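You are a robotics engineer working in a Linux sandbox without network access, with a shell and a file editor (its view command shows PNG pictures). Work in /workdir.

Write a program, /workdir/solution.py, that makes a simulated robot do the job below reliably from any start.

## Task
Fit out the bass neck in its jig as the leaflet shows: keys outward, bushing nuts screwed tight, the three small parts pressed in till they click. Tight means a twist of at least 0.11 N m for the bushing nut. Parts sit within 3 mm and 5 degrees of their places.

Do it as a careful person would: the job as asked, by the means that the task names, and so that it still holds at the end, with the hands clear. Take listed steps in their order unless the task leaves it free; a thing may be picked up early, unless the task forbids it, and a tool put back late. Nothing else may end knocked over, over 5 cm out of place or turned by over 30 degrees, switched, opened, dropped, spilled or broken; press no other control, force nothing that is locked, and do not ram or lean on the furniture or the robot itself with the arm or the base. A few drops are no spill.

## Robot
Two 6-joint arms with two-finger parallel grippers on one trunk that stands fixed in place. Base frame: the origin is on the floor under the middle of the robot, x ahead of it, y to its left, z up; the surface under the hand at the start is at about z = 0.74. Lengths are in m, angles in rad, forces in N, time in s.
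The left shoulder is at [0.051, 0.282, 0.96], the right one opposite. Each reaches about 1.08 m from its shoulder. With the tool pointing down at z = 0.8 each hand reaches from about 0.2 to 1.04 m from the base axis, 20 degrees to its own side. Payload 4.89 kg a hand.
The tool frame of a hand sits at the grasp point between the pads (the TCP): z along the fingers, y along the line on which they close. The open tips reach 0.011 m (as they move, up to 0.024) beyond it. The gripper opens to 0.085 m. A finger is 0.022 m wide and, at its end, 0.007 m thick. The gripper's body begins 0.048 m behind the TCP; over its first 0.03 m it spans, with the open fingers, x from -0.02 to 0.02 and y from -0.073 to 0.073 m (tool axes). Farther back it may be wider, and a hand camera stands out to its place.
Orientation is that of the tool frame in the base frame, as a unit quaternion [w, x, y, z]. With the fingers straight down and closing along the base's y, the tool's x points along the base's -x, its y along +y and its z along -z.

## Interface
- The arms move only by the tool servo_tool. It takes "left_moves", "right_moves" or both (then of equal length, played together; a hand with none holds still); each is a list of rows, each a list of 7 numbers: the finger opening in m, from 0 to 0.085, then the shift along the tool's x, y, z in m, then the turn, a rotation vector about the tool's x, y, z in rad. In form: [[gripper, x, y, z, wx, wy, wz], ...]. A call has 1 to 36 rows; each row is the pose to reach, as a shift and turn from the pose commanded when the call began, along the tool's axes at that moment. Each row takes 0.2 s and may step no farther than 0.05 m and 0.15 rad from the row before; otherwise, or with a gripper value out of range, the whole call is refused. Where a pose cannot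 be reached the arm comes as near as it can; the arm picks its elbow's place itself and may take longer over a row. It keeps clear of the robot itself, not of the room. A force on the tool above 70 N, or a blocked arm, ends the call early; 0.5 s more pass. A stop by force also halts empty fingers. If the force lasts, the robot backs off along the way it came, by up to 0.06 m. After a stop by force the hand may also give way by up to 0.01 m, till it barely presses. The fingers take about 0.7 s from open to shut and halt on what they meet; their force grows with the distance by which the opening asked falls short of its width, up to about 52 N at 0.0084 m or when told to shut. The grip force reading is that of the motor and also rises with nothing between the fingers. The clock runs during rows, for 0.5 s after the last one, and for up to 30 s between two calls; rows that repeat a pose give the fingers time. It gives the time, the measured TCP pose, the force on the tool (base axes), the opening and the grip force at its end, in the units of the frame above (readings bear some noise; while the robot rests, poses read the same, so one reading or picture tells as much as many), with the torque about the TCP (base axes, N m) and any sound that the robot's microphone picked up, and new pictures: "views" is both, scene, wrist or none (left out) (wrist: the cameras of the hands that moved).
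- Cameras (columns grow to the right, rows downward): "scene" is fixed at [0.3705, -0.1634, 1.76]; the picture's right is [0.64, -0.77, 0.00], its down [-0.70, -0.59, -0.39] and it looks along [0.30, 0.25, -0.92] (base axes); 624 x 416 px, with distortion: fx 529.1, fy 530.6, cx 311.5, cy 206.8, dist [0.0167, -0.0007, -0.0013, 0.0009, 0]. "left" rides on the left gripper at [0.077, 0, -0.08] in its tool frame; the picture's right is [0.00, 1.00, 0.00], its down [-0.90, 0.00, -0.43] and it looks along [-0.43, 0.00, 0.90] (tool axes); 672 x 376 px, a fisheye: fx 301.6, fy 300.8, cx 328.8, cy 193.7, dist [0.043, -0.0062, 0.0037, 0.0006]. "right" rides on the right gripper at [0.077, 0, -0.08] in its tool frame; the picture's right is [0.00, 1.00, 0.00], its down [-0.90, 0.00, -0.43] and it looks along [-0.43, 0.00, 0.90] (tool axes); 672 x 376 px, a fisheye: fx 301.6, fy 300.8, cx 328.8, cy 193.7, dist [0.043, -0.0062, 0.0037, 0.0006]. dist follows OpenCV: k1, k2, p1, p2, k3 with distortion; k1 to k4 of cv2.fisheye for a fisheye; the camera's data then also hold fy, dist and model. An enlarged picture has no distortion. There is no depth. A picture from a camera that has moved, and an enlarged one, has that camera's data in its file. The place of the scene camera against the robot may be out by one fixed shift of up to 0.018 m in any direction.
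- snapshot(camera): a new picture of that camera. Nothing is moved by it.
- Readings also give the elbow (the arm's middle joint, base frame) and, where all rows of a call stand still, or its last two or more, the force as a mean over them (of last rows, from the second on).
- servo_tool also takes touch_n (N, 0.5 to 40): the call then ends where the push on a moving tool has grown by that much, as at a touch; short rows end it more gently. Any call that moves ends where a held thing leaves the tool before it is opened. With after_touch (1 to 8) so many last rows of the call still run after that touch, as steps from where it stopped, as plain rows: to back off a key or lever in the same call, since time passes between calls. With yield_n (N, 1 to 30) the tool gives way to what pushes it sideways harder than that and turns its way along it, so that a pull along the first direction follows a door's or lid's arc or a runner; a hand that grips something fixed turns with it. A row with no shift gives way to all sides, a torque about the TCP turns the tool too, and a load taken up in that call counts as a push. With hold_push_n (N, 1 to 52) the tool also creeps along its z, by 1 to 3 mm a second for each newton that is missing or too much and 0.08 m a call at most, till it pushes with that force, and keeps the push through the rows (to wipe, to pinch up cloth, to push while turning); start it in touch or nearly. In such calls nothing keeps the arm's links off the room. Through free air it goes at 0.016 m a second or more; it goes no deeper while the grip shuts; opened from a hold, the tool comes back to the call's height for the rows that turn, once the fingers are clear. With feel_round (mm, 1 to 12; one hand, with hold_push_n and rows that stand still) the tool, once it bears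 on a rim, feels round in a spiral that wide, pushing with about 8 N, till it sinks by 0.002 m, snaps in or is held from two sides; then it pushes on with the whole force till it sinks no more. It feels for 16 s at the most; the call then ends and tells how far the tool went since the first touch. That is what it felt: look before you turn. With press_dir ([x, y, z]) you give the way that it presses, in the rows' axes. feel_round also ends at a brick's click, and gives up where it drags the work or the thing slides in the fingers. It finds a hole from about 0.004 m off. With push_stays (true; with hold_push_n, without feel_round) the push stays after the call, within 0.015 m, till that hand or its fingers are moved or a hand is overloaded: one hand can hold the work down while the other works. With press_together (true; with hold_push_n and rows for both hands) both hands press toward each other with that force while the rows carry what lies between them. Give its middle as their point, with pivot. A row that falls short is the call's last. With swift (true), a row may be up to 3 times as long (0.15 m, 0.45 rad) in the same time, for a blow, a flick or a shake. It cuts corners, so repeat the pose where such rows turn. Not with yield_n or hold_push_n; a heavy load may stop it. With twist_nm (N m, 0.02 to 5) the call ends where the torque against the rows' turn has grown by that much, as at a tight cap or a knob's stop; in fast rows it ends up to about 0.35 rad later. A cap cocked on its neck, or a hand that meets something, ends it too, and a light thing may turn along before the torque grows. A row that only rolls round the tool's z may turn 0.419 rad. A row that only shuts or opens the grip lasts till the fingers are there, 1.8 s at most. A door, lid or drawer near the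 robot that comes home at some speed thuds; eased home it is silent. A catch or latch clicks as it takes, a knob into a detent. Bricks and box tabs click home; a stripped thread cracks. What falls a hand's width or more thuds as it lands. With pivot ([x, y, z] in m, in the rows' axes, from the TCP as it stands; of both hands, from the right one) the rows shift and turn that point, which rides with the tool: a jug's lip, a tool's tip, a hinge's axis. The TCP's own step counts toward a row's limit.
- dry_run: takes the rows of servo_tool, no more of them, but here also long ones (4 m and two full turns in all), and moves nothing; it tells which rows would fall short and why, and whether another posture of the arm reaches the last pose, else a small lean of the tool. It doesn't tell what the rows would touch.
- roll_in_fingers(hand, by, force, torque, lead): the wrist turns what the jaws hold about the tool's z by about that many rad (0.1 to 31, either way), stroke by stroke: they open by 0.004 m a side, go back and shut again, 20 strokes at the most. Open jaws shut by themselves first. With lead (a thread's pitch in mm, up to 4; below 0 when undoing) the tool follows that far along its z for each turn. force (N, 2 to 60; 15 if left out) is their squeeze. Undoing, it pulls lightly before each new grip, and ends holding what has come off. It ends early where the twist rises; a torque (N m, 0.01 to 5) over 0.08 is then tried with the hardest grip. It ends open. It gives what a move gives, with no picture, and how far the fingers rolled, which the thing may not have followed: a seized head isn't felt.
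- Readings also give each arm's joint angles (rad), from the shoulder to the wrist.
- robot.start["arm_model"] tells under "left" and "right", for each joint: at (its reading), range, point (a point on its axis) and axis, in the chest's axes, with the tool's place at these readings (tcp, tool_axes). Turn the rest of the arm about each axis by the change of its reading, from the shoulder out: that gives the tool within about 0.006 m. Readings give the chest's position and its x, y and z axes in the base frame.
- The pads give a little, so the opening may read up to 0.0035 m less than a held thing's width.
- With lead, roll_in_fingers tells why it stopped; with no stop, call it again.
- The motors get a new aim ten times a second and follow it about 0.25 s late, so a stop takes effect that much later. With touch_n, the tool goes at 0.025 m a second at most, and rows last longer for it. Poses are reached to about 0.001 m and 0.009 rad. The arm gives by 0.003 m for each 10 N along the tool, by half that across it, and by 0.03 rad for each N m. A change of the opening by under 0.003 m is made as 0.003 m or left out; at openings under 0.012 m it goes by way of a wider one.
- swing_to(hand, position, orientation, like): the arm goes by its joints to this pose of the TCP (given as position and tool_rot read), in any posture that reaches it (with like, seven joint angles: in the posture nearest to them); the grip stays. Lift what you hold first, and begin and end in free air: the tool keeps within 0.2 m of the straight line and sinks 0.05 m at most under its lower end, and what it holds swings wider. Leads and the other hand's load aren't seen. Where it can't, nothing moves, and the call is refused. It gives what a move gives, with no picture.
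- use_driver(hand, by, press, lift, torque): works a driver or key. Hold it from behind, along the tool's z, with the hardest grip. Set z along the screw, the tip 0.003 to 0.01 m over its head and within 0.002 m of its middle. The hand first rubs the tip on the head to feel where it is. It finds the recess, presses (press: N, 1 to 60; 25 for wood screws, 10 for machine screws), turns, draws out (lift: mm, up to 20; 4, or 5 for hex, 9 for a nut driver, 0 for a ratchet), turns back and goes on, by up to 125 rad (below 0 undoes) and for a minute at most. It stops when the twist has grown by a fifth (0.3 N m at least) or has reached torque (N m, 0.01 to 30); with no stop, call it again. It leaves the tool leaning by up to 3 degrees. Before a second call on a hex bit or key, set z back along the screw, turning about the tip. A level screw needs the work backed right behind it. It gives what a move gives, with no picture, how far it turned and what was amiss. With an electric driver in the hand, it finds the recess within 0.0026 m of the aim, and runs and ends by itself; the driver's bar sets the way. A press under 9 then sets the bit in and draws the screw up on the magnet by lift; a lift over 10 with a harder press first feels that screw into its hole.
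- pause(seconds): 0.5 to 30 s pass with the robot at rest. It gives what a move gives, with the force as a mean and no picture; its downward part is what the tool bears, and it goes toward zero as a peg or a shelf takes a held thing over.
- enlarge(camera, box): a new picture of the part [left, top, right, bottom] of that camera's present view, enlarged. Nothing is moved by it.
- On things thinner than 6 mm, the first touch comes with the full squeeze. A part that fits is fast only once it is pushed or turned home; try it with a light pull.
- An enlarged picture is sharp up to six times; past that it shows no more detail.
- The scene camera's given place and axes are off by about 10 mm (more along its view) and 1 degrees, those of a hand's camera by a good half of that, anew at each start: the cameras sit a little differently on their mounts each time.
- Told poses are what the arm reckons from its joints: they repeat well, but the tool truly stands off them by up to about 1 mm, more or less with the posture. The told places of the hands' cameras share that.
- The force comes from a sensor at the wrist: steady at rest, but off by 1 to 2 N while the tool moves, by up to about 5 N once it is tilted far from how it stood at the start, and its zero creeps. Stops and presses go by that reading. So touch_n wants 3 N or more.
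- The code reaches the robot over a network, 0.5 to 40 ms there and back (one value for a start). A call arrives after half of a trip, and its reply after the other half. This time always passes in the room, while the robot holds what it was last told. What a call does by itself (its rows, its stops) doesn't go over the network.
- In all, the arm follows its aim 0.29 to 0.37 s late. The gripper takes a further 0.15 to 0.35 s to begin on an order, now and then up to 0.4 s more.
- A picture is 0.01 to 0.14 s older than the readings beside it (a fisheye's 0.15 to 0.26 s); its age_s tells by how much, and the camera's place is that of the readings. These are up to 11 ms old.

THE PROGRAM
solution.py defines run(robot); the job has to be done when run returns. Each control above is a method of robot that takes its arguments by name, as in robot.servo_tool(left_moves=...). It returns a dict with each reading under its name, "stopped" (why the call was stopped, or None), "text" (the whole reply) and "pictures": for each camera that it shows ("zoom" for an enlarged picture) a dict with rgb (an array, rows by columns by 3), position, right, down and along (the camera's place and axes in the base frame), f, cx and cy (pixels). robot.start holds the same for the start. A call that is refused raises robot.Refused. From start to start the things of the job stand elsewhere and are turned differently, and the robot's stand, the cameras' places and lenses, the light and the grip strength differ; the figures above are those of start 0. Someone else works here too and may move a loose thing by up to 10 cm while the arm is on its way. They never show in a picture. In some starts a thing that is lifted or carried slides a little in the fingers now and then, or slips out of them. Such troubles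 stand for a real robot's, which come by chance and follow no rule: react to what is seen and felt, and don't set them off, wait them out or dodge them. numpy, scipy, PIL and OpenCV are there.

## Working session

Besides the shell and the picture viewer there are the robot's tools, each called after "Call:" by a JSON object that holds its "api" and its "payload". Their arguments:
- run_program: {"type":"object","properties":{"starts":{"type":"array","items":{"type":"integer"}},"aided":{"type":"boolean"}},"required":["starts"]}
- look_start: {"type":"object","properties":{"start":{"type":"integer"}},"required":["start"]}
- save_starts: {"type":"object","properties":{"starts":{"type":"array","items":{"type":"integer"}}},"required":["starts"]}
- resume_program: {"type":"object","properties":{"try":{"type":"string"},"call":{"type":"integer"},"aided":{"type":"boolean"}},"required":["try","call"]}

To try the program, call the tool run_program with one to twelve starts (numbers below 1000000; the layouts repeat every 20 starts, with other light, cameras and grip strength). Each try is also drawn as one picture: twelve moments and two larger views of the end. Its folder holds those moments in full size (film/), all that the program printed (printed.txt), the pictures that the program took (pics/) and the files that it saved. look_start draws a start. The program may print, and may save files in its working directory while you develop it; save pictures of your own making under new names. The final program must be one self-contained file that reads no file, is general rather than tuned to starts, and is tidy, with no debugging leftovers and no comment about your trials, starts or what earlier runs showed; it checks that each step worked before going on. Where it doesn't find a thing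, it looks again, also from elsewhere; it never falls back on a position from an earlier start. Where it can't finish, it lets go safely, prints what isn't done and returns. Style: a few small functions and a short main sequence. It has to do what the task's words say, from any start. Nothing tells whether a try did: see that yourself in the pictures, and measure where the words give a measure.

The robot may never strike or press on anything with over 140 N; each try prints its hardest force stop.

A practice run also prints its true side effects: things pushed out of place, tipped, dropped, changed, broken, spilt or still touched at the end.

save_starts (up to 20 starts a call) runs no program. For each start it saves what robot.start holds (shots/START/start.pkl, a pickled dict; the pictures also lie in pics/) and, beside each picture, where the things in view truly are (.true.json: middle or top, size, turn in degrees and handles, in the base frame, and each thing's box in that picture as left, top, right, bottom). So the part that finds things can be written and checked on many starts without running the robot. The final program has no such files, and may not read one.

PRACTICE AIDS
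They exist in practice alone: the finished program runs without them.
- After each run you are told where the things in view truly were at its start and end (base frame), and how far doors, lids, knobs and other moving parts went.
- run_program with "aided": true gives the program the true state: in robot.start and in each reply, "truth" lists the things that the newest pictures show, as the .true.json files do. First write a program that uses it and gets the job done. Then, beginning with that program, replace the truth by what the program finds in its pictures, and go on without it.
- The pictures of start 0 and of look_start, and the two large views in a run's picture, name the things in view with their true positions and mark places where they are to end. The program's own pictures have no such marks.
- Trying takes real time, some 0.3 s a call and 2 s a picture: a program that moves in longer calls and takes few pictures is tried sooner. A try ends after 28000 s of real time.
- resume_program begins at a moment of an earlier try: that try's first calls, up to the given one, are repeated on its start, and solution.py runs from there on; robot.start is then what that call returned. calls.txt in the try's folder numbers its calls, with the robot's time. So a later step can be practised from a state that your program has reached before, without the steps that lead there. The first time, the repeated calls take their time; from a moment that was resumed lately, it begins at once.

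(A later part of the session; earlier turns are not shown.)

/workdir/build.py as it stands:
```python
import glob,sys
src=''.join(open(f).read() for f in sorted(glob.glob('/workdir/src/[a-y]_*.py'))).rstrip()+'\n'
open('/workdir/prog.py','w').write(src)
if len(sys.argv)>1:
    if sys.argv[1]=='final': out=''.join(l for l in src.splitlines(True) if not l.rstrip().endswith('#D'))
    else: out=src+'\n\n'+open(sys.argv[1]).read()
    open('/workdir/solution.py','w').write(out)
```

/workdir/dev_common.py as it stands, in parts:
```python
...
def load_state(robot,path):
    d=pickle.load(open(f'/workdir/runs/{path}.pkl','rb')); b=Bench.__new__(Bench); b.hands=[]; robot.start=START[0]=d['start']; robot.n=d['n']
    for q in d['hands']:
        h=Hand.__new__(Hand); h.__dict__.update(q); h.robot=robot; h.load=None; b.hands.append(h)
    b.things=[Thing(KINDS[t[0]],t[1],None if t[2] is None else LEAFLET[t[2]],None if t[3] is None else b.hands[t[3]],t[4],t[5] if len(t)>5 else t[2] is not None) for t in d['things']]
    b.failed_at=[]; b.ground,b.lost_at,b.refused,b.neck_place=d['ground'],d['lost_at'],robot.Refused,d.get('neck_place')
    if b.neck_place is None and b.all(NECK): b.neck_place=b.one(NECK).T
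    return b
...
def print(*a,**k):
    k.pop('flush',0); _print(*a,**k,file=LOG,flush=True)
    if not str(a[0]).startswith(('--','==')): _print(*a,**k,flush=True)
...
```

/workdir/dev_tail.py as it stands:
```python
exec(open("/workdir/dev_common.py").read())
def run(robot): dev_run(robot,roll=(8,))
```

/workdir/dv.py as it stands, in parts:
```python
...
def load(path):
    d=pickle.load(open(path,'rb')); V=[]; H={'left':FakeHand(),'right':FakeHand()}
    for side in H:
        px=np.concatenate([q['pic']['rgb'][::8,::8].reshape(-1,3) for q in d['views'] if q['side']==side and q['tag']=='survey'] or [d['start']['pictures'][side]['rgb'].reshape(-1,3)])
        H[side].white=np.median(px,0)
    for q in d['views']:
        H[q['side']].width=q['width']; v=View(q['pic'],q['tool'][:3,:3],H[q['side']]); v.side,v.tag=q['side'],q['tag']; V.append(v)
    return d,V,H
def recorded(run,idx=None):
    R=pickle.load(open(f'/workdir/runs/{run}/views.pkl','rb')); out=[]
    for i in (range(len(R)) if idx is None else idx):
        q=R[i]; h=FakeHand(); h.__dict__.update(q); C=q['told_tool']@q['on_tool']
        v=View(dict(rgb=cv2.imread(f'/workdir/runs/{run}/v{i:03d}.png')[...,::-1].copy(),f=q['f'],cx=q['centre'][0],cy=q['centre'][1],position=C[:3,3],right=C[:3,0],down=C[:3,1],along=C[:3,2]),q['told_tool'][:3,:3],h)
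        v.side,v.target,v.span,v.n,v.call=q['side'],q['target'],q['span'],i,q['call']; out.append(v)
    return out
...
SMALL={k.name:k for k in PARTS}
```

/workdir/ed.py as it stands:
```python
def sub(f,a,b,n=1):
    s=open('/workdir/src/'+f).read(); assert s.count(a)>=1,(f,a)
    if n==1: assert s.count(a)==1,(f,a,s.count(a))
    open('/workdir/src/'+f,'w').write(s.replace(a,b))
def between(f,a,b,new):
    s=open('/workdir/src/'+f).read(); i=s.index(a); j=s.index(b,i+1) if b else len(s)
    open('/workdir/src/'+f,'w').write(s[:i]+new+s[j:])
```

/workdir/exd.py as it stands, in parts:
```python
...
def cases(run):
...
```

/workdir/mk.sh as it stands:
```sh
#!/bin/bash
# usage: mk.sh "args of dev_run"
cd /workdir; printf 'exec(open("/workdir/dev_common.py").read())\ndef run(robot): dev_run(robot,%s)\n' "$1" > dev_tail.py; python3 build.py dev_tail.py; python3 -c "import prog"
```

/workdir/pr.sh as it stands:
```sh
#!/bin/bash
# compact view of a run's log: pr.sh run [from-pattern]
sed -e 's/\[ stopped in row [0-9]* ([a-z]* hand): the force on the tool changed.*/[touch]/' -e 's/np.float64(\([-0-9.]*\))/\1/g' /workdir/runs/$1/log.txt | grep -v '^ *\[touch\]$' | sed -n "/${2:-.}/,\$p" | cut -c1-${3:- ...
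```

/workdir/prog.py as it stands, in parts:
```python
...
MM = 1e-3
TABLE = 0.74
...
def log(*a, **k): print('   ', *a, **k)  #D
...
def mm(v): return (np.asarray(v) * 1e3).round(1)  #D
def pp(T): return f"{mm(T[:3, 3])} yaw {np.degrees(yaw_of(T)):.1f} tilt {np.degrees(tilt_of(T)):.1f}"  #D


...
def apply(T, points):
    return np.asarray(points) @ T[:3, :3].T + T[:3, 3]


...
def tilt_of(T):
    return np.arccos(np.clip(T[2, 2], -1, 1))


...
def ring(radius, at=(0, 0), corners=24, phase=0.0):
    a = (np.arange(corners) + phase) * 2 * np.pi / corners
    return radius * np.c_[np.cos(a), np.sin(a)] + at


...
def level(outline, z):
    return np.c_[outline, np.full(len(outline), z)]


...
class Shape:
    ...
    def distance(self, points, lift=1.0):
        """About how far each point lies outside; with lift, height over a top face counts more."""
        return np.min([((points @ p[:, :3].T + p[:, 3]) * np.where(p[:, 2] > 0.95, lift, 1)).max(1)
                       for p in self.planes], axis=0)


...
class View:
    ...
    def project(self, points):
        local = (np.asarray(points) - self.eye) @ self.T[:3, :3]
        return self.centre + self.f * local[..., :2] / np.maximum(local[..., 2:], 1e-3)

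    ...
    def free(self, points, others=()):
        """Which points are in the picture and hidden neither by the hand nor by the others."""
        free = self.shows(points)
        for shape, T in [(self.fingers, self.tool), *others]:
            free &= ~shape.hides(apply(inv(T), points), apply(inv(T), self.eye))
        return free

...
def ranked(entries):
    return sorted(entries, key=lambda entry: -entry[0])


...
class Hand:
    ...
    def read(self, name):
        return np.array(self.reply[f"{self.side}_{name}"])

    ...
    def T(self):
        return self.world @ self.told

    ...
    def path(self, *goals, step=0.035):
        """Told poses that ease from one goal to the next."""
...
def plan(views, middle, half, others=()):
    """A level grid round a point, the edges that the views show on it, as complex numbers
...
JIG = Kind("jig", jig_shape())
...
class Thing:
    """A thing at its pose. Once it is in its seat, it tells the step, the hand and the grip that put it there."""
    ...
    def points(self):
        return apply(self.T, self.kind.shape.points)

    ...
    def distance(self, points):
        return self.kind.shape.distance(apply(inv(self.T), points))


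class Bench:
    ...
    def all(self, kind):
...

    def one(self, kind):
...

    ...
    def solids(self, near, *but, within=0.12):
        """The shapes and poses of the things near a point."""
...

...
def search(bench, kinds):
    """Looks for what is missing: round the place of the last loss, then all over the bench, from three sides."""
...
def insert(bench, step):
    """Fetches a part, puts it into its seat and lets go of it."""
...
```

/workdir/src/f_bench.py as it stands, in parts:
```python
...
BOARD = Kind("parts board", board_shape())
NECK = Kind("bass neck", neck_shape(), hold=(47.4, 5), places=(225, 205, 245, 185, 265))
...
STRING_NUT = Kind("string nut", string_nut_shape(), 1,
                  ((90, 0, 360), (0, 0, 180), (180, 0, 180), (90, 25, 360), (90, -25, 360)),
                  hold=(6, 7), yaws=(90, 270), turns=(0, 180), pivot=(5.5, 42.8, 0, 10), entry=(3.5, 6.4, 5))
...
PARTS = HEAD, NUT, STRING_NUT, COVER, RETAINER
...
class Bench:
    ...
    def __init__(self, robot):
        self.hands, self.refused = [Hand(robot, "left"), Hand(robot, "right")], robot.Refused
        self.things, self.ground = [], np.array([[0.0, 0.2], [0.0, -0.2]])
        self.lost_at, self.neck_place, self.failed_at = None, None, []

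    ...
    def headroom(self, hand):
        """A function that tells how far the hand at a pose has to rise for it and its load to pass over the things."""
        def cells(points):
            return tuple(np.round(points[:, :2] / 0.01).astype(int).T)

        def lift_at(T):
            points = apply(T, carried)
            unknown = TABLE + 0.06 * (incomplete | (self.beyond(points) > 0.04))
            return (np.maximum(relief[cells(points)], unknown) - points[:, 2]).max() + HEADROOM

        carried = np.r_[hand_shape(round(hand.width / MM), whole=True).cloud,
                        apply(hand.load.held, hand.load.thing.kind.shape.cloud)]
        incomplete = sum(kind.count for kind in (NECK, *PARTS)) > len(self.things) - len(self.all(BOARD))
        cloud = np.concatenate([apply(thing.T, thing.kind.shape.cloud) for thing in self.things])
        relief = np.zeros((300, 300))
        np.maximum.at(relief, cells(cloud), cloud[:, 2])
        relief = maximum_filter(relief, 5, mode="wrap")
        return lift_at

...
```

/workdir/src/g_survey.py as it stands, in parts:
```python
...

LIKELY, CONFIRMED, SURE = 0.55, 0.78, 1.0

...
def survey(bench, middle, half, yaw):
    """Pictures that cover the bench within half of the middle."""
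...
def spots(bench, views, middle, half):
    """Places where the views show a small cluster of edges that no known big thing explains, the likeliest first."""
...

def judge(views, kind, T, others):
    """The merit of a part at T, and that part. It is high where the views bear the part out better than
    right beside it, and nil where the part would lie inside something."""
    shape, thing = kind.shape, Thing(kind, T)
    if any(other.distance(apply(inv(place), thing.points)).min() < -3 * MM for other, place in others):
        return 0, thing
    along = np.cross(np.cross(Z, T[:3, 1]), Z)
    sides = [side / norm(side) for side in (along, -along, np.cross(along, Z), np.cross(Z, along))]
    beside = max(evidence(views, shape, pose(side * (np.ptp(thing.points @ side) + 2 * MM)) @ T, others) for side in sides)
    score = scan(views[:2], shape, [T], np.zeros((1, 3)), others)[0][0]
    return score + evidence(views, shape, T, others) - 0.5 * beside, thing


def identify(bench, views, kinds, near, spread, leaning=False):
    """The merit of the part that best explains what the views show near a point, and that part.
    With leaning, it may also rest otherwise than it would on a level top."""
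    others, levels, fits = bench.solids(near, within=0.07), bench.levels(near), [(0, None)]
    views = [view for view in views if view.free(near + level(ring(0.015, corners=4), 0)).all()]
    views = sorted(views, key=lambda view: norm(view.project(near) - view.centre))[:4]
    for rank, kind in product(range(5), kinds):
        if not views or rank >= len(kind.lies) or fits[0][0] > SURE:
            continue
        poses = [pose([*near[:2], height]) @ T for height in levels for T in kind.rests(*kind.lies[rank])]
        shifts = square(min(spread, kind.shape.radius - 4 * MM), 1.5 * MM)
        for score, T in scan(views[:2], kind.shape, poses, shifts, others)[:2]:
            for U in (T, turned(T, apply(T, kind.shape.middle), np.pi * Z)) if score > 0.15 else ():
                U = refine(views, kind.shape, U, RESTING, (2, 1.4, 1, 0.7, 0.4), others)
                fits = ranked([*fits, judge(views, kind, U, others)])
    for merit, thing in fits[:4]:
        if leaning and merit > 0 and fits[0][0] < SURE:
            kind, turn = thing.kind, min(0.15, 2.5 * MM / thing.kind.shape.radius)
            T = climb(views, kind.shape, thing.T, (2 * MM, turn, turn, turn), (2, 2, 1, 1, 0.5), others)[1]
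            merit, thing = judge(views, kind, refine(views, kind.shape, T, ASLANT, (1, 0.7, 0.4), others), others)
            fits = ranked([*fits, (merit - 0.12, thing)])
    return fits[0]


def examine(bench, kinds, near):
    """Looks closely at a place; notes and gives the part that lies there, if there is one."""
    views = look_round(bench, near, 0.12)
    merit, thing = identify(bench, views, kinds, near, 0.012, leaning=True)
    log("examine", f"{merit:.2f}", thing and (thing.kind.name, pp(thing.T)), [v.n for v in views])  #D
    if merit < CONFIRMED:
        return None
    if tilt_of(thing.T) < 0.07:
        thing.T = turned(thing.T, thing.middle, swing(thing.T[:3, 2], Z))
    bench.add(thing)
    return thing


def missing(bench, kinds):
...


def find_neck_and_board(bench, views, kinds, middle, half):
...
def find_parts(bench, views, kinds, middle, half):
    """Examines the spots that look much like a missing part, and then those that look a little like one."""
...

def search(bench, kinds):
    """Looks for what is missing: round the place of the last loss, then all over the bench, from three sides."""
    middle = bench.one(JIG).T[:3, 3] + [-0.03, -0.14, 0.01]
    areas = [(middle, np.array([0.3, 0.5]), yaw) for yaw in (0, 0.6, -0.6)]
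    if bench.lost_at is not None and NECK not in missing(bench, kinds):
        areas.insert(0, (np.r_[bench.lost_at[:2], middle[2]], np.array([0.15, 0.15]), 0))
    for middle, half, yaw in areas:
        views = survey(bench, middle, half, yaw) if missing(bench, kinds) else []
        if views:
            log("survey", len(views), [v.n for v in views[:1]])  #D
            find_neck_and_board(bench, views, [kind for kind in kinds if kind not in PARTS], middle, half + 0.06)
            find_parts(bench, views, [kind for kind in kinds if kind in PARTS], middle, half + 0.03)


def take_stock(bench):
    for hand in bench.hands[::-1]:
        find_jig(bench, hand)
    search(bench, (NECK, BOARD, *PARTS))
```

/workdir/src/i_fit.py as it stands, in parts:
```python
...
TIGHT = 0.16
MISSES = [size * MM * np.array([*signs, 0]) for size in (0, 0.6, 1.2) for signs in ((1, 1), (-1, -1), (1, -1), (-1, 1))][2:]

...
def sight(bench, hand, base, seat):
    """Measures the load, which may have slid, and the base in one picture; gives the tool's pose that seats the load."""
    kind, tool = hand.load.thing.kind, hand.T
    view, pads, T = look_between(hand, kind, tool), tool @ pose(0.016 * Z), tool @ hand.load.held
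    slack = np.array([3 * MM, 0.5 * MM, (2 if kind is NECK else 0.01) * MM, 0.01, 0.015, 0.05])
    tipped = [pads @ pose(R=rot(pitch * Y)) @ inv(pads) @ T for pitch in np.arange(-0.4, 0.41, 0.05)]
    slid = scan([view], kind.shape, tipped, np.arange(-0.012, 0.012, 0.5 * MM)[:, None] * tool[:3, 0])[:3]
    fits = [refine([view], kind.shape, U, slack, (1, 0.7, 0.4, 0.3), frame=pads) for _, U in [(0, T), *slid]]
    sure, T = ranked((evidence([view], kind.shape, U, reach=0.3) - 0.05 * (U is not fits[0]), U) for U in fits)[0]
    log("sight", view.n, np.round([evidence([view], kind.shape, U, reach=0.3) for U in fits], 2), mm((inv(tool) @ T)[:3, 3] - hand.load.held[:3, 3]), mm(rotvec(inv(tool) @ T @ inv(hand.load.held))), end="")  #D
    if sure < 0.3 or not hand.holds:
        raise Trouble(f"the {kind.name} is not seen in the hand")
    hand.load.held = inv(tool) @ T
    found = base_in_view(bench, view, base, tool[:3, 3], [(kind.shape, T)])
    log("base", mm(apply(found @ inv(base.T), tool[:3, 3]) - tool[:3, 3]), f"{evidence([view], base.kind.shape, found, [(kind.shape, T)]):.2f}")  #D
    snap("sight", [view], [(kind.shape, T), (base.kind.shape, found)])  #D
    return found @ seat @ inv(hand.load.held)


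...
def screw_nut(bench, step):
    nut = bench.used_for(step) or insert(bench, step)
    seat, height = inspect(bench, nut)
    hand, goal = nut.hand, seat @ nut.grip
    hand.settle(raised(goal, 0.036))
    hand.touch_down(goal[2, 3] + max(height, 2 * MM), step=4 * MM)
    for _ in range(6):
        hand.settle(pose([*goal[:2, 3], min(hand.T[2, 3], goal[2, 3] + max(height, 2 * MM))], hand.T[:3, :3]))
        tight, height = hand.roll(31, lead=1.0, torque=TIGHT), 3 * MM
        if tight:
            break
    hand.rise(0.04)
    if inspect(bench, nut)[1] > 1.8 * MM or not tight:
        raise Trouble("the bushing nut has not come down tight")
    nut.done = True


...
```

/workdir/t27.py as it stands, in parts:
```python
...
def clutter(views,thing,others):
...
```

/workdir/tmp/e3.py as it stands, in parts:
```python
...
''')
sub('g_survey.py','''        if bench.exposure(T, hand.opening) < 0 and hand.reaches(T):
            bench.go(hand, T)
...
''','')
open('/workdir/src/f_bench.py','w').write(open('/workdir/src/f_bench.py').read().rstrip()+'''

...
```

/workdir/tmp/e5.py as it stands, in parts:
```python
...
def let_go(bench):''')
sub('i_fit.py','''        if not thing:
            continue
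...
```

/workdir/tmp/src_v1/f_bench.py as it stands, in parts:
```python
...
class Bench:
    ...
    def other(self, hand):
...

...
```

View /workdir/tmp/a.png

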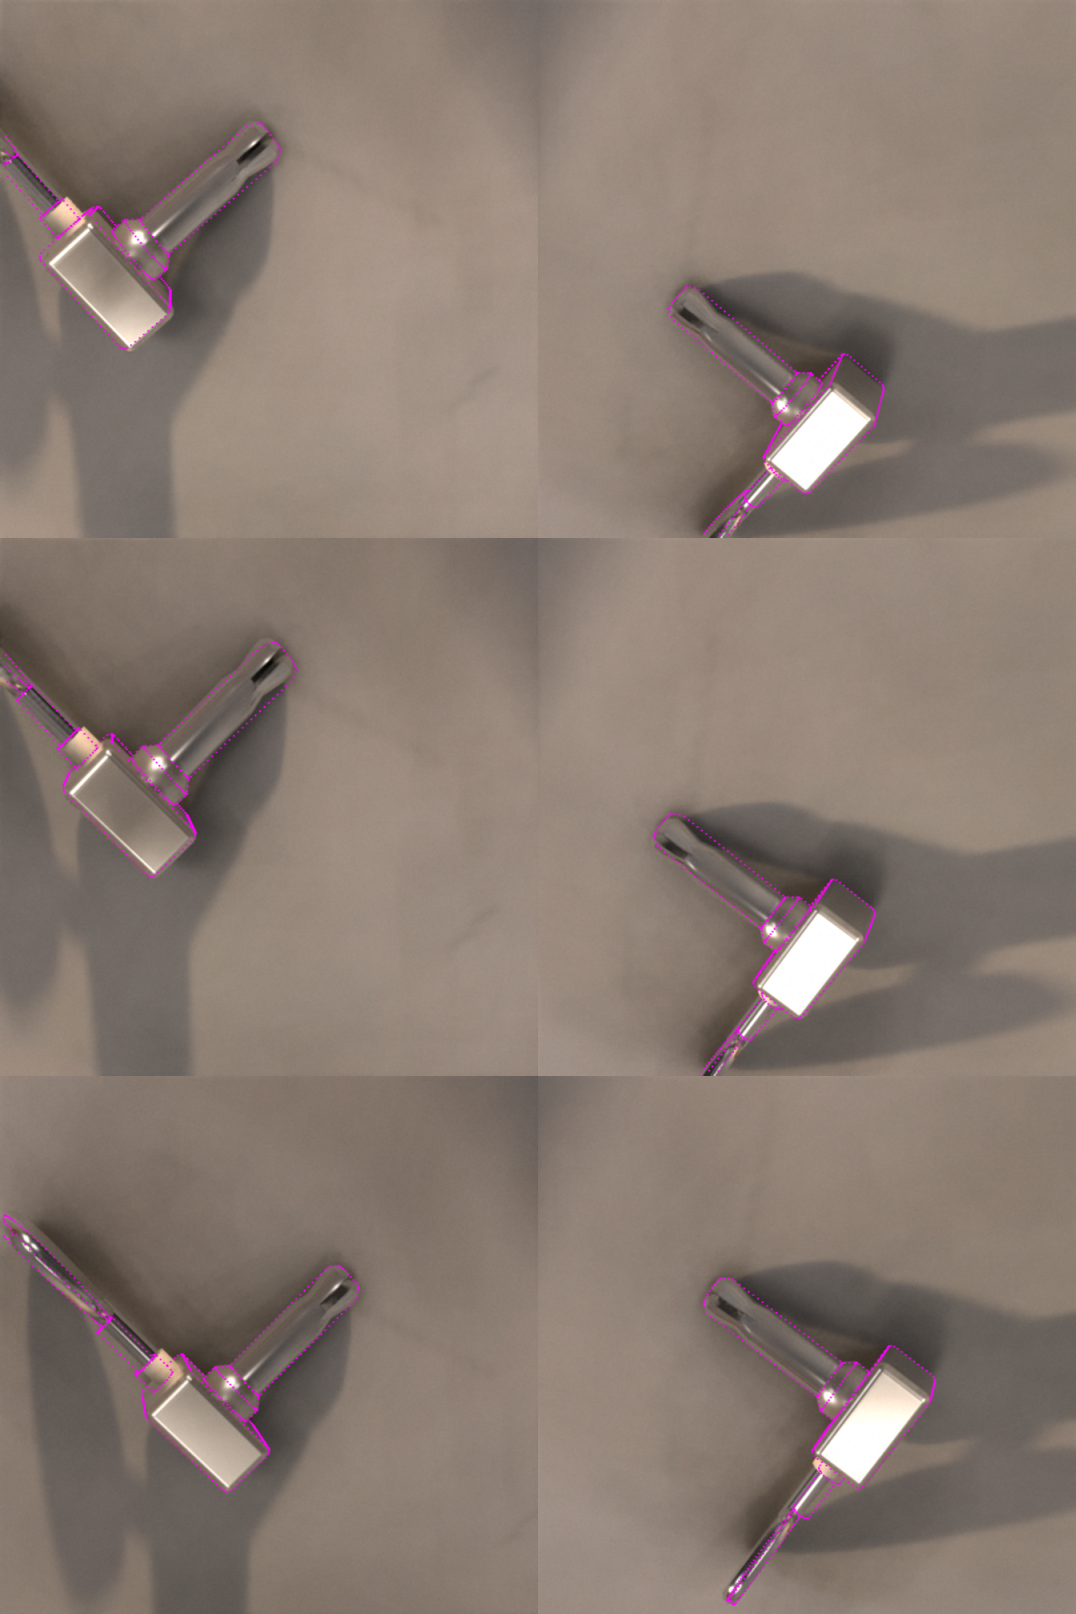

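```bash
cd /workdir && grep -h " spot " runs/02[2-4]*/log.txt | python3 -c "
import sys,re,collections
D=collections.defaultdict(list)
for l in sys.stdin:
    m=re.search(r'spot ([\d.]+) ([a-z ]+) \[(.*)\] yaw \S+ tilt (\S+)',l)
    if float(m[1])>.8: D[m[2]].append((round(float(m[4])),float(m[1])))
for k,v in D.items(): print(k,len(v),'upright max',max([t for t,m in v if t<20] or [0]),'min merit',min([m for t,m in v if t<20] or [0]),sorted(x for x in v if x[0]>6))
"
```

```text
Traceback (most recent call last):
  File "<string>", line 6, in <module>
    if float(m[1])>.8: D[m[2]].append((round(float(m[4])),float(m[1])))
             ~^^^
TypeError: 'NoneType' object is not subscriptable
```

```bash
cd /workdir && grep -h " spot " runs/02[2-4]*/log.txt | python3 -c "
import sys,re,collections
D=collections.defaultdict(list)
for l in sys.stdin:
    m=re.search(r'spot ([\d.]+) ([a-z ]+) \[(.*)\] yaw \S+ tilt (\S+)',l)
    if m and float(m[1])>.8: D[m[2]].append((round(float(m[4])),float(m[1])))
for k,v in D.items(): print(k,len(v),'upright max',max([t for t,m in v if t<20] or [0]),'min merit',min([m for t,m in v if t<20] or [0]),sorted(set(x for x in v if x[0]>6)))
"
```

```text
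bushing nut 42 upright max 2 min merit 1.0 [(54, 0.82), (54, 0.84), (59, 0.86), (61, 0.85), (111, 0.82), (111, 0.83), (111, 0.86), (112, 0.97), (113, 0.83), (176, 0.96), (176, 0.98)]
machine head 46 upright max 1 min merit 0.84 [(101, 0.81), (101, 0.82), (102, 0.81), (102, 0.82), (102, 0.83), (102, 0.86), (104, 0.82), (104, 0.83), (106, 0.81)]
string retainer 10 upright max 4 min merit 1.23 [(180, 1.32)]
string nut 11 upright max 0 min merit 0 [(88, 1.01), (88, 1.13), (89, 0.96), (90, 0.96), (92, 0.97), (93, 1.04), (93, 1.05), (95, 0.97), (166, 0.89), (166, 1.03), (170, 0.82)]
truss rod cover 9 upright max 5 min merit 1.11 []
```

```bash
cd /workdir && cat > tmp/e7.py <<'EOF'
import sys; sys.path.insert(0,'/workdir')
from ed import *
between('g_survey.py','def judge(','    along = np.cross(','''def judge(views, kind, T, others):
    """The merit of a part at T, and that part. It is high where the views bear the part out better than
    right beside it, and nil where the part would lie inside something or lean on nothing."""
    shape, thing = kind.shape, Thing(kind, T)
    nearest = min((other.distance(apply(inv(place), thing.points)).min() for other, place in others), default=1)
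    stable = any(abs(np.degrees(tilt_of(T)) - lie[0]) < 8 for lie in kind.lies)
    if nearest < -3 * MM or nearest > 3 * MM and not stable:
        return 0, thing
''')
sub('g_survey.py','''def identify(bench''','''def clutter(views, thing, others):
    """How many edges there are round a thing; it is high among the drawings of a leaflet."""
    shape, foot = thing.kind.shape, np.r_[thing.middle[:2], thing.points[:, 2].min()]
    return plan(views, foot, [shape.radius + 0.02] * 2, [*others, (shape, thing.T)])[2].mean()


def identify(bench''')
sub('g_survey.py','''            fits = ranked([*fits, (merit - 0.12, thing)])
    return fits[0]
''','''            fits = ranked([*fits, (merit - 0.12, thing)])
    merit, thing = fits[0]
    return merit and merit - 1.5 * max(0, clutter(views, thing, others) - 0.22), thing
''')
sub('g_survey.py','if merit < CONFIRMED:','if merit < CONFIRMED or len(views) < 2:')
sub('g_survey.py','LIKELY, CONFIRMED, SURE = 0.55, 0.78, 1.0','LIKELY, CONFIRMED, SURE = 0.55, 0.73, 1.0')
EOF
python3 tmp/e7.py; python3 build.py; grep -h "examine" runs/02[2-4]*/log.txt | grep -E "\[[0-9]+\]$"; cat > t29.py <<'EOF'
# survey-level clutter of true parts and of false spots
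from exd import *
cv2.setNumThreads(1)
for run in sys.argv[1:]:
    R=pickle.load(open(f'runs/{run}/views.pkl','rb')); L=open(f'runs/{run}/log.txt').read()
    n,first=map(int,re.search(r'survey (\d+) \[(\d+)\]',L).groups())
    b=next(cases(run))[0]; V=recorded(run,range(first,first+n)); J=b.one(JIG).T
    tr={(q['name'],tuple(q['centre'])) for i in range(first,first+n) for q in R[i]['truth'] or []}
    middle=J[:3,3]+[-.03,-.14,.01]; t0=time.time()
    S=spots(b,V,middle,np.array([.33,.53])); print(run,len(S),'spots',f'{time.time()-t0:.0f}s')
    for near in S:
        name=[nm for nm,c in tr if nm in SMALL and norm(np.array(c[:2])-near[:2])<.025]
        views=sorted([v for v in V if v.free(near+level(ring(.015,corners=4),0)).all()],key=lambda v:norm(v.project(near)-v.centre))[:4]
        if not views: continue
        g,_,busy=plan(views,np.r_[near[:2],TABLE+.005],[.05,.05],b.solids(near)); g2=norm(np.stack(np.meshgrid(*[np.linspace(-.05,.05,len(busy))]*2)),axis=0)
        print('  ',mm(near-J[:3,3])[:2],name,f'{busy[(g2>.028)&(g2<.05)].mean():.2f}')
EOF
python3 t29.py 024_start19
```

```text
    examine 0.45 ('truss rod cover', '[853.9 317.  740. ] yaw 173.5 tilt 1.8') [76]
    examine 1.04 ('string nut', '[887.4 243.  750.5] yaw 33.8 tilt 130.7') [74]
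    examine 1.05 ('string nut', '[784.6 340.6 754.8] yaw -3.8 tilt 141.2') [72]
    examine 1.01 ('bushing nut', '[ 836.6 -258.3  745.5] yaw 1.9 tilt 49.1') [75]
    examine 0.00 None [198]
    examine 1.03 ('string nut', '[807.4 346.  737.4] yaw 168.9 tilt 152.4') [289]
    examine 0.74 ('string nut', '[809.5 369.1 759.9] yaw 33.9 tilt 156.8') [290]
024_start19 128 spots 2s
   [-168.   64.] ['bushing nut'] 0.06
   [-237.   40.] ['string retainer'] 0.05
   [174. -29.] ['bushing nut'] 0.06
   [-156. -365.] ['machine head'] 0.14
   [123. 112.] ['bushing nut'] 0.10
   [-171.  -89.] ['machine head'] 0.17
   [-147. -185.] ['machine head'] 0.23
   [ -63. -446.] ['machine head'] 0.21
   [   0. -266.] [] 0.04
   [   0. -197.] [] 0.04
   [-198. -335.] [] 0.13
   [-117. -434.] [] 0.14
   [ 60. 316.] [] 0.19
   [249. -14.] [] 0.15
   [ -21. -113.] ['truss rod cover'] 0.08
   [225. 214.] [] 0.15
   [246. -80.] [] 0.29
   [ 276. -191.] [] 0.44
   [ 84. 205.] ['string nut'] 0.10
   [ 228. -422.] [] 0.19
   [-153. -233.] [] 0.17
   [222. 370.] [] 0.20
   [ 234. -221.] [] 0.20
   [ 270. -311.] [] 0.41
   [ 54. -98.] ['bushing nut'] 0.12
   [ 237. -152.] [] 0.22
   [ 228. -353.] [] 0.21
   [ 75. 379.] [] 0.15
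   [ 234. -260.] [] 0.18
   [-87. 391.] [] 0.13
   [  9. 379.] [] 0.21
   [  9. 265.] [] 0.22
   [ -51. -638.] [] 0.28
   [  21. -614.] [] 0.29
   [222. 322.] [] 0.25
   [ -3. 289.] [] 0.27
   [-90. 349.] [] 0.22
   [ 282. -368.] [] 0.34
   [ 15. 316.] [] 0.26
   [-60. 292.] [] 0.21
   [ -57. -671.] [] 0.28
   [-87. 298.] [] 0.18
   [-312. -614.] [] 0.16
   [-138. -614.] [] 0.06
   [ -18. -383.] [] 0.06
   [ 249. -611.] [] 0.07
   [-120.  181.] [] 0.06
   [120. 250.] [] 0.16
   [ 288. -611.] [] 0.08
   [-228. -611.] [] 0.06
   [ 165. -608.] [] 0.22
   [300. 373.] [] 0.36
   [ 63. 190.] ['string nut'] 0.12
   [  81. -611.] [] 0.30
   [-24. -26.] [] 0.01
   [300. 304.] [] 0.42
   [261. 262.] [] 0.40
   [300. -80.] [] 0.25
   [-102.  -59.] [] 0.10
   [300. 244.] [] 0.40
   [-111. -611.] [] 0.08
   [-27.  25.] [] 0.03
   [  99. -239.] [] 0.08
   [300. 352.] [] 0.43
   [ 195. -656.] [] 0.24
   [ 276. -431.] [] 0.27
   [-90. 202.] [] 0.06
   [-174. -611.] [] 0.07
   [-264. -614.] [] 0.07
   [300. 271.] [] 0.41
   [ 24. -26.] [] 0.00
   [-99.  55.] [] 0.11
   [54. 79.] [] 0.08
   [-117.  127.] [] 0.06
   [  18. -380.] [] 0.06
   [  93. -503.] [] 0.07
   [126. -83.] [] 0.11
   [ -51. -194.] [] 0.08
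   [-42. 205.] [] 0.06
   [24. 25.] [] 0.04
   [-99.  -5.] [] 0.05
   [ 162. -284.] [] 0.06
   [ 225. -671.] [] 0.12
   [  84. -188.] [] 0.11
   [  6. 208.] [] 0.11
   [-51. -80.] [] 0.06
   [  84. -167.] [] 0.11
   [138. 391.] [] 0.06
   [ -78. -611.] [] 0.17
   [ -51. -326.] [] 0.05
   [ 162. -332.] [] 0.06
   [  90. -548.] [] 0.08
   [153. 325.] [] 0.06
   [-33.  79.] [] 0.07
   [  93. -413.] [] 0.14
   [ 147. -632.] [] 0.30
   [-66.  76.] [] 0.08
   [  54. -422.] [] 0.15
   [-351. -494.] [] 0.10
   [-351. -545.] [] 0.14
   [ 117. -632.] [] 0.31
   [ 162. -422.] [] 0.06
   [  -9. -425.] [] 0.18
   [-351. -230.] [] 0.13
   [ 165. -578.] [] 0.16
   [-348. -458.] [] 0.10
   [ 165. -509.] [] 0.05
   [105. -50.] [] 0.13
   [ -33. -353.] [] 0.06
   [ 162. -548.] [] 0.06
   [ 165. -464.] [] 0.06
   [  93. -368.] [] 0.16
   [  99. -314.] [] 0.11
   [-315. -164.] [] 0.15
   [  90. -101.] [] 0.20
   [ 117. -275.] [] 0.06
   [-345. -422.] [] 0.12
```

```bash
cd /workdir && for r in 022_start0 022_start1 023_start2 023_start4 023_start16 023_start18 024_start3 024_start11 024_start12 024_start19; do echo $r $(awk '/-- step/{printf " |%s:", $3} /^ +in /{printf "x"}' runs/$r/log.txt); done; ./pr.sh 024_start12 "step 9" 170 | grep -E "sight|in \[|rim|step" | head -40
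```

```text
022_start0
022_start1
023_start2 |0:x |1:x |2:x |3:x |4: |5:x |6:x |7:x |8:x |9:xxxxxx |10:xx |11:x
023_start4 |0:xxx |1:x |2:x |3:x |4: |5:x |6:x |7:x |8:x |9:x |10:xx |11:x
023_start16 |0:x |1:x |2:x |3:x |4: |5:x |6:x |7:x |8:x |9:xxx |10:xx |11:xx
023_start18 |0:x |1:x |2:x |3:x |4: |5:x |6:x |7:x |8:x |9:x |10:x |11:x
024_start3 |0:x |1: |1:x |2: |2:x |3:x |4: |4: |5: |5:x |6:x |7:x |8:x |9:x |10:x |11:xx
024_start11 |0:x |1:x |2:xxxxx |3: |3:x |4: |4: |4: |5:x |6:x |7:x |8:x |9:x |10:x |11: |11:x
024_start12 |0:x |1:x |2:x |3:x |4: |4: |5:x |6:x |7:x |8:x |8: |8: |8: |8: |9:xxx |10:x |11:xx
024_start19 |0:x |1:x |2:x |3:x |4: |5:x |6:x |7:x |8: |8: |8: |8:x |8: |8: |9: |9: |9: |9:xxxxxxxxxx |9:x |10:x |11:x
-- step 9 string nut
    sight 175 [0.48 0.63 0.63 0.56] [ 2. -0.  0.] [-4.8 22.5  9.2]    base [ 0.4 -0.7  0. ] 0.68
    rim [0.2 0.  3. ] [0.4 1.  0.7]
    sight 176 [0.52 0.63 0.55 0.62] [-3.1 -0.2  0.1] [ -5.1 -42.1   9.6]    base [ 0.5 -0.7  0. ] 0.64
    in [ 0.3 -0.1  1.7] [-2.8  1.3  8.2]
    sight 177 [0.64 0.64 0.59 0.57] [ 0.4 -0.  -0. ] [-0.9 -3.2 -0.4]    base [ 0.4 -0.4  0. ] 0.65
    in [ 0.  -0.1  1.9] [ 0.5 -0.4  7.4]
    sight 178 [0.64 0.64 0.6  0.43] [-0.5 -0.  -0. ] [ 2.2 -0.4 -1.2]    base [ 0.7 -0.5  0. ] 0.67
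    in [ 0.1 -1.   1. ] [ 0.7 -1.1  8.1]
-- step 10 truss rod cover
    sight 187 [0.66 0.66 0.67 0.66] [0. 0. 0.] [-5.2  6.9  6. ]    base [ 0.3 -0.4 -0. ] 0.66
    rim [-0.1  0.7  0.4] [-0.9  0.1  1.9]
    sight 188 [0.65 0.65 0.66 0.66] [-0.1 -0.1 -0. ] [ 7.5 -0.3 11.4]    base [ 0.5 -0.3  0. ] 0.60
    in [0.4 0.2 1.5] [-3.  -0.5  7.3]
-- step 11 string retainer
    sight 194 [0.69 0.69 0.7  0.59] [ 0.3 -0.1 -0. ] [1.2 2.8 5.2]    base [ 0.9 -0.4 -0. ] 0.55
    rim [-0.1  0.1  0.5] [0.2 0.3 1.6]
    sight 195 [0.67 0.67 0.67 0.58] [-0.3  0.1 -0. ] [0.7 0.1 7.8]    base [ 1.1 -0.6  0. ] 0.48
    in [0.6 0.2 7.8] [0.5 0.  0.4]
    sight 196 [0.62 0.63 0.63 0.52] [-0.4 -0.2 -0. ] [ 2.5  1.9 -5. ]    base [ 0.7 -0.1 -0. ] 0.38
    in [ 0.2 -0.3  1.3] [ 0.6 -0.9  8.4]awk: fatal: cannot open file `runs/022_start0/log.txt' for reading: No such file or directory
awk: fatal: cannot open file `runs/022_start1/log.txt' for reading: No such file or directory
```

```bash
cd /workdir && ./pr.sh 024_start19 "step 9" 170 | grep -E "sight|in \[|rim|step|Troub|push|insp|grip|pick" | sed -n 8,60p; ./pr.sh 023_start2 "step 9" 170 | grep -E "sight|in \[|rim|step|push|insp" | head -20
```

```text
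Trouble: the string nut is out of the fingers' reach
-- step 9 string nut
    pick left string nut 299 e 0.59 [ 0.5  0.2 -0. ] yaw 33
      grip 10.9 of 11.1 41.4 [-1.3 -0.8  0.3] [ 0.2 -0.2  0.5]
    pick left string nut 303 e 0.77 [ 0.2 -0.  -0. ] yaw -3
      grip 42.8 of 42.8 24.1 [-1.6  0.1 -0.5] [-0.1 -0.4  0.6]
    pick left string nut 307 e 0.91 [ 0.1 -0.2  0. ] yaw -90
      grip 6.0 of 6.0 40.3 [-0.7 -1.1 -0.6] [ 0.  -0.3 -0.4]
    sight 308 [0.72 0.72 0.72 0.72] [-0.   0.2 -0. ] [  2.3   4.7 -19.4]    base [ 1.  -0.6  0. ] 0.75
    rim [-0.2 -0.4  0.5] [-0.3 -1.1 -0.1]
    sight 309 [0.68 0.68 0.68 0.66] [-0.1  0.4  0. ] [-2.6 -5.1  0.9]    base [ 1.  -0.6  0. ] 0.72
    in [-0.4 -0.5  6.4] [-0.2 -0.9  0.5]
    sight 310 [0.7  0.7  0.69 0.69] [-0.1 -0.2 -0. ] [-2.8  1.  -6.8]    base [ 1.2 -0.7  0. ] 0.69
    in [-0.   0.1  6.4] [-0.5 -0.9 -0.4]
    sight 311 [0.7  0.7  0.7  0.69] [-0.4  0.1  0. ] [ 1.1 -2.4 -0.8]    base [ 1.3 -0.5  0. ] 0.66
    in [0.4 0.1 2.4] [-0.3  1.3  8.8]
    sight 312 [0.72 0.72 0.72 0.59] [ 0.  -0.2 -0. ] [-0.8 -1.5 -2.2]    base [-0.5 -0.3 -0. ] 0.45
    in [0.6 0.1 6.5] [-1.  -1.   0.2]
    sight 313 [0.71 0.71 0.7  0.7 ] [ 0.1  0.2 -0. ] [-2.9 -3.3  1.7]    base [ 1.1 -0.5  0. ] 0.68
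    in [0.2 0.2 6.4] [-1.  -1.  -0.2]
    sight 314 [0.72 0.72 0.72 0.59] [ 0.1 -0.1 -0. ] [-0.4  1.9  2.5]    base [ 1.2 -0.6  0. ] 0.71
    in [-0.2 -0.1  2.3] [-3.3  0.2  8.6]
    sight 315 [0.76 0.75 0.75 0.75] [-0.5  0.3 -0. ] [-1.6 -4.1  1. ]    base [ 0.4 -0.1  0. ] 0.37
    in [-0.1 -0.   2.4] [-3.7  1.1  9. ]
    sight 316 [0.73 0.73 0.73 0.72] [0.5 0.  0. ] [ 1.2  2.1 -2.8]    base [ 1.2 -0.4  0. ] 0.66
    in [-0.2  0.1  6.7] [-1.  -1.1  0. ]
    sight 317 [0.71 0.71 0.65 0.7 ] [-0.1 -0.2 -0. ] [-0.2 -0.2  0.6]    base [ 0.4 -0.8  0. ] 0.54
    in [-0.1 -0.1  6.3] [-1.7  0.2  0.4]
    sight 318 [0.73 0.73 0.73 0.72] [ 0.5  0.1 -0. ] [-1.   2.9  1.6]    base [ 1.2 -0.6  0. ] 0.75
    in [0.5 0.  2.4] [-3.3  0.9  8.5]
Trouble: the string nut does not go in
-- step 9 string nut
    pick left string nut 322 e 0.92 [ 0.4 -0.4  0. ] yaw -30
      grip 6.0 of 6.0 40.3 [-1.2 -0.7  0.4] [-0.2  0.1 -0.8]
    sight 323 [0.67 0.67 0.66 0.5 ] [ 0.  -0.3 -0. ] [ 1.4 -5.8  8.5]    base [ 1.1 -0.7  0. ] 0.79
    rim [-0.1  0.2  0.1] [-1.  -0.6  0.3]
    sight 324 [0.68 0.68 0.66 0.58] [-0.2 -0.2 -0. ] [ 5.4 -2.  10.6]    base [ 0.2 -0.7  0. ] 0.54
    in [ 0.7 -0.5  0.5] [-1.   1.1  8.1]
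    inspect 325 [ 0.3 -0.6  1.5] yaw -0.1 tilt 0.1 0.91
    inspect 326 [ 0.4 -0.4  0.4] yaw -0.1 tilt 0.5 0.90
-- step 10 truss rod cover
    pick left truss rod cover 329 e 0.82 [0.2 0.1 0. ] yaw -60
      grip 21.9 of 22.0 42.0 [-1.4 -0.9 -0.2] [ 0.1 -0.2  0.2]
    sight 330 [0.63 0.5  0.51 0.51] [ 0.4  0.  -0.1] [ 5.6 15.8 -6.8]    base [ 0.3 -0.7 -0. ] 0.62
    rim [-0.2 -0.3  0.8] [-1.6 -0.4  0.2]
    sight 331 [0.63 0.6  0.61 0.6 ] [-0.3  0.1 -0. ] [7.5 7.2 3.4]    base [ 0.4 -1.   0. ] 0.59
    in [ 0.3 -0.4  1.4] [-1.8  0.8  8.1]
    inspect 332 [-0.6 -0.1  3.5] yaw -0.9 tilt 1.4 0.83
    push 20 [ 0.8 -0.2  1.1] [-5.9  1.4 20.1]
    push 35 [ 0.6 -0.1  0.1] [-9.6  4.4 35.6]
    inspect 333 [-1.   0.1  2.5] yaw -1.6 tilt 1.8 0.90
-- step 11 string retainer
    pick left string retainer 336 e 0.79 [ 0.5 -0.2  0. ] yaw -23
-- step 9 string nut
    sight 150 [0.7  0.71 0.71 0.6 ] [-0.6 -0.3 -0. ] [-7.7 -9.3 24.8]    base [ 0.2 -0.1  0. ] 0.78
    rim [-0.1 -0.1  0.6] [-0.4  0.5  1.4]
    sight 151 [0.65 0.66 0.65 0.57] [ 0.2 -0.2  0. ] [-3.8  0.2 -0.4]    base [ 0.1 -0.2  0. ] 0.79
    in [ 0.3 -0.   2.4] [-4.5 -2.3 19.8]
    sight 152 [0.68 0.68 0.62 0.69] [-0.1  0.3 -0. ] [-1.  -3.  -2.6]    base [0.3 0.1 0. ] 0.74
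    in [ 0.2 -0.1  2.1] [-2.4 -1.1 19.4]
    sight 153 [0.67 0.67 0.65 0.66] [-0.3 -0.1 -0. ] [  1.4 -13.   -1.5]    base [0.1 0.1 0. ] 0.76
    in [ 0.2 -0.4  2.2] [-4.2 -3.  20. ]
    sight 154 [0.68 0.68 0.69 0.6 ] [-0.3  0.  -0. ] [-3.8 -3.7  0.2]    base [0. 0. 0.] 0.77
    in [ 0.1 -0.3  2. ] [-4.1 -5.1 20. ]
    sight 155 [0.71 0.71 0.71 0.65] [ 0.1 -0.1 -0. ] [ 2.6 -7.8 -0.3]    base [-0.1  0.   0. ] 0.74
    in [-0.2 -0.2  1.7] [-5.7 -3.3 22. ]
    sight 156 [0.65 0.63 0.65 0.68] [-0.3 -0.1 -0. ] [  3.5 -18.8   0.5]    base [-0.  0.  0.] 0.77
    in [-0.5  0.3 -0.3] [-2.5 -0.1 20.3]
    inspect 157 [-0.1 -0.7  1.8] yaw 0.8 tilt 0.1 0.92
    push 20 [-0.3 -0.3  0.1] [-5.2 -2.6 20.6]
    inspect 158 [-0.  -0.6  0.5] yaw 0.5 tilt 0.3 0.92
-- step 10 truss rod cover
    sight 162 [0.64 0.64 0.59 0.63] [-0.1  0.1 -0. ] [-6.4 -2.1  3.5]    base [-0.9  0.4 -0. ] 0.72
```

```bash
cd /workdir && cat > tmp/e8.py <<'EOF'
import sys; sys.path.insert(0,'/workdir')
from ed import *
sub('g_survey.py','if merit < CONFIRMED or len(views) < 2:','if merit < (CONFIRMED if len(views) > 1 else SURE):')
between('g_survey.py','def search(','def take_stock','''def comb(bench, kinds, middle, half, yaw):
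    """Notes the missing things that lie within half of the middle."""
    views = survey(bench, middle, half, yaw)
    log("survey", len(views), [v.n for v in views[:1]])  #D
    if views:
        find_neck_and_board(bench, views, [kind for kind in kinds if kind not in PARTS], middle, half + 0.06)
        find_parts(bench, views, [kind for kind in kinds if kind in PARTS], middle, half + 0.03)


def search(bench, kinds):
    """Looks for what is missing: round the place of the last loss, then all over the bench, from ever new sides."""
    middle = bench.one(JIG).T[:3, 3] + [-0.03, -0.14, 0.01]
    if missing(bench, kinds) and bench.lost_at is not None and NECK not in missing(bench, kinds):
        comb(bench, kinds, np.r_[bench.lost_at[:2], middle[2]], np.array([0.15, 0.15]), 0)
    for _ in range(3):
        if missing(bench, kinds) and bench.vain_searches < PATIENCE:
            comb(bench, kinds, middle, np.array([0.3, 0.5]), 0.7 * np.sin(2.1 * bench.vain_searches))
            bench.vain_searches += bool(missing(bench, kinds))


''')
sub('g_survey.py','LIKELY, CONFIRMED, SURE = 0.55, 0.73, 1.0\n','LIKELY, CONFIRMED, SURE = 0.55, 0.73, 1.0\nPATIENCE = 12\n')
sub('f_bench.py','self.lost_at, self.neck_place, self.failed_at = None, None, []','self.lost_at, self.neck_place, self.failed_at, self.vain_searches = None, None, [], 0')
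sub('f_bench.py','''        incomplete = sum(kind.count for kind in (NECK, *PARTS)) > len(self.things) - len(self.all(BOARD))
''','''        incomplete = sum(kind.count - len(self.all(kind)) for kind in (NECK, *PARTS)) > 1
''')
sub('i_fit.py','[1] > 1.8 * MM or not tight','[1] > 3.5 * MM or not tight')
sub('i_fit.py','''    slack = np.array([3 * MM, 0.5 * MM, (2 if kind is NECK else 0.01) * MM, 0.01, 0.015, 0.05])
''','''    depth, twist = (2 if kind is NECK else 0.01) * MM, 1e-4 if kind is STRING_NUT else 0.05
    slack = np.array([3 * MM, 0.5 * MM, depth, 0.01, 0.015, twist])
''')
sub('i_fit.py','for size in (0, 0.6, 1.2) for','for size in (0, 0.45, 1) for')
EOF
python3 tmp/e8.py; python3 build.py; sed -i "s/b.failed_at=\[\];/b.failed_at=[]; b.vain_searches=0;/" dev_common.py t24.py; cat > t30.py <<'EOF'
from exd import *
cv2.setNumThreads(1)
for run,want in (('024_start19',(72,75,152,154,242,244,250,260,283,286,289,290,295)),('024_start14',(74,60))):
  for b,m,kind,(p,yaw,tilt),idx in cases(run):
    if idx[0] in want:
        V=recorded(run,idx); m2,t=identify(b,V,[kind],V[0].target,.012,leaning=True); print(idx,kind.name,m,f'-> {m2:.2f}',t and pp(t.T))
EOF
python3 t30.py
```

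```text
[72] string nut 1.05 -> 0.80 [801.79 333.77 751.65] yaw -94.03 tilt 90.80
[75] bushing nut 1.01 -> 0.86 [ 836.59 -258.34  745.51] yaw 1.88 tilt 49.09
[152, 153] bushing nut 0.79 -> 0.48 [ 845.78 -223.87  752.58] yaw 149.03 tilt 106.75
[154, 155] bushing nut 0.77 -> 0.47 [ 845.81 -223.94  752.51] yaw 147.83 tilt 106.36
[242, 243] bushing nut 0.87 -> 0.89 [605.59   6.23 746.05] yaw -30.38 tilt 60.28
[244, 245] bushing nut 0.63 -> 0.63 [612.56  12.42 745.67] yaw -97.13 tilt 55.05
[250, 251] bushing nut 0.81 -> 0.82 [605.4    6.1  746.33] yaw -30.59 tilt 61.99
[260, 261] bushing nut 0.75 -> 0.75 [379.4   51.61 751.04] yaw 157.60 tilt 98.88
[283, 284] string nut 0.79 -> 0.53 [791.58 332.05 752.15] yaw 43.49 tilt 178.37
[286, 287] string nut 0.93 -> 0.53 [794.86 340.92 751.05] yaw -174.72 tilt 174.71
[289] string nut 1.03 -> 0.53 [788.08 328.39 751.75] yaw 36.87 tilt 89.93
[290] string nut 0.74 -> 0.58 [812.31 359.15 751.04] yaw -155.69 tilt 178.93
[295, 296] string nut 1.18 -> 1.18 [632.6  305.37 753.25] yaw -84.90 tilt 91.23
[60, 61] bushing nut 0.81 -> 0.81 [524.69 105.07 752.05] yaw 134.17 tilt 109.08
[74] string nut 1.04 -> 0.78 [900.94 235.91 751.63] yaw -93.58 tilt 90.39
```

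```bash
cd /workdir && grep "== state" runs/024_start14/log.txt; grep "== state" runs/024_start5/log.txt | head -5; ./mk.sh 'resume="024_start14/state06",roll=(8,),stop=6'
```

```text
== state 0 at call 197, real 723 s, cpu 132 s, sim None
== state 1 at call 237, real 805 s, cpu 135 s, sim None
== state 2 at call 276, real 876 s, cpu 137 s, sim None
== state 3 at call 308, real 940 s, cpu 140 s, sim None
== state 4 at call 319, real 962 s, cpu 142 s, sim 764.3
== state 5 at call 374, real 1079 s, cpu 155 s, sim None
== state 6 at call 427, real 1178 s, cpu 158 s, sim 981.5
== state 7 at call 661, real 2325 s, cpu 760 s, sim 1506.9
== state 8 at call 846, real 3276 s, cpu 1361 s, sim 1890.0
== state 9 at call 1031, real 4223 s, cpu 1987 s, sim 2273.2
== state 10 at call 1216, real 5085 s, cpu 2547 s, sim 2656.5
== state 11 at call 1401, real 5909 s, cpu 3081 s, sim 3039.6
== state 12 at call 1586, real 6683 s, cpu 3604 s, sim 3423.0
== state 13 at call 1771, real 7544 s, cpu 4206 s, sim 3807.8
== state 14 at call 1956, real 8380 s, cpu 4791 s, sim 4192.6
== state 15 at call 2141, real 9251 s, cpu 5397 s, sim 4578.3
== state 0 at call 197, real 1511 s, cpu 788 s, sim None
== state 1 at call 229, real 1567 s, cpu 791 s, sim None
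== state 2 at call 262, real 1624 s, cpu 793 s, sim None
== state 3 at call 282, real 1656 s, cpu 794 s, sim 701.7
== state 4 at call 427, real 2423 s, cpu 1140 s, sim 1174.5
```

Call:
{"api": "resume_program", "payload": {"try": "024_start14", "call": 427, "aided": true}}

```text
start 14: the program ran to its end; ended at 5095 s after 1605 calls; force stops 0; side effects: none; picture: runs/026_start14/film.png
truly, at the start (base frame, m): bass neck middle [0.79, -0.339, 0.752], turned -97.0 degrees; machine head middle [0.399, 0.04, 0.766], turned 52.0 degrees; machine head middle [0.571, -0.372, 0.766], turned 123.0 degrees; machine head middle [0.439, -0.405, 0.766], turned 55.0 degrees; machine head middle [0.594, -0.51, 0.766], turned 118.0 degrees; bushing nut middle [0.771, 0.031, 0.748], turned 18.0 degrees; bushing nut middle [0.521, 0.108, 0.75], turned 134.0 degrees; bushing nut middle [0.656, -0.177, 0.76], turned 23.0 degrees; bushing nut middle [0.506, -0.082, 0.748], turned -144.0 degrees; string nut middle [0.697, 0.183, 0.755], turned 105.0 degrees; truss rod cover middle [0.869, 0.029, 0.744], turned 135.0 degrees; string retainer middle [0.45, -0.123, 0.749], turned -156.0 degrees; parts board middle [0.634, 0.137, 0.749], turned -91.0 degrees; bass body middle [0.686, 0.428, 0.767], turned -90.0 degrees
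truly, at the end (base frame, m): bass neck middle [0.793, -0.338, 0.758], turned -98.0 degrees; machine head middle [0.71, 0.027, 0.785], turned -90.0 degrees; machine head middle [0.614, 0.03, 0.787], turned 88.0 degrees; machine head middle [0.786, -0.114, 0.772], turned 61.0 degrees; machine head middle [0.614, -0.023, 0.785], turned 90.0 degrees; bushing nut middle [0.771, 0.031, 0.748], turned 18.0 degrees; bushing nut middle [0.521, 0.108, 0.75], turned 134.0 degrees; bushing nut middle [0.476, -0.192, 0.748], turned 8.0 degrees; bushing nut middle [0.506, -0.082, 0.748], turned -144.0 degrees; string nut middle [0.697, 0.183, 0.755], turned 105.0 degrees; truss rod cover middle [0.869, 0.029, 0.744], turned 135.0 degrees; string retainer middle [0.45, -0.123, 0.749], turned -156.0 degrees; clothes brush middle [0.415, -0.825, 0.818], turned -82.0 degrees; folded orange t-shirt middle [0.457, -0.827, 0.792], turned -90.0 degrees; sticker roll middle [0.505, -0.84, 0.814], turned -90.0 degrees; folded orange t-shirt middle [0.47, -0.828, 0.771], turned -89.0 degrees
Trouble: the neck does not go over the posts
Trouble: the jig is not ready for the neck
Trouble: no loose machine head is found
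Trouble: the right hand has not got to where it should
Trouble: row 16 steps farther than a row can; nothing moved
Trouble: row 16 steps farther than a row can; nothing moved
Trouble: no loose machine head is found
Trouble: the right hand has not got to where it should
Trouble: the right hand has not got to where it should
Trouble: the right hand has not got to where it should
Trouble: the right hand has not got to where it should
Trouble: the right hand has not got to where it should
Trouble: the right hand has not got to where it should
Trouble: the right hand has not got to where it should
Trouble: the right hand has not got to where it should
Trouble: the right hand has not got to where it should
Trouble: the right hand has not got to where it should
Trouble: the right hand has not got to where it should
Trouble: the right hand has not got to where it should
Trouble: the right hand has not got to where it should
Trouble: the right hand has not got to where it should
Trouble: the right hand has not got to where it should
Trouble: the right hand has not got to where it should
Trouble: no loose machine head is found
Trouble: row 16 steps farther than a row can; nothing moved
Trouble: no loose machine head is found
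Trouble: no loose machine head is found
Trouble: no loose machine head is found
Trouble: no loose machine head is found
Trouble: no loose machine head is found
Trouble: no loose machine head is found
Trouble: no loose machine head is found
RESULT left: [2, 4, 5, 6, 7, 8, 9, 10, 11] real 11271 s
```

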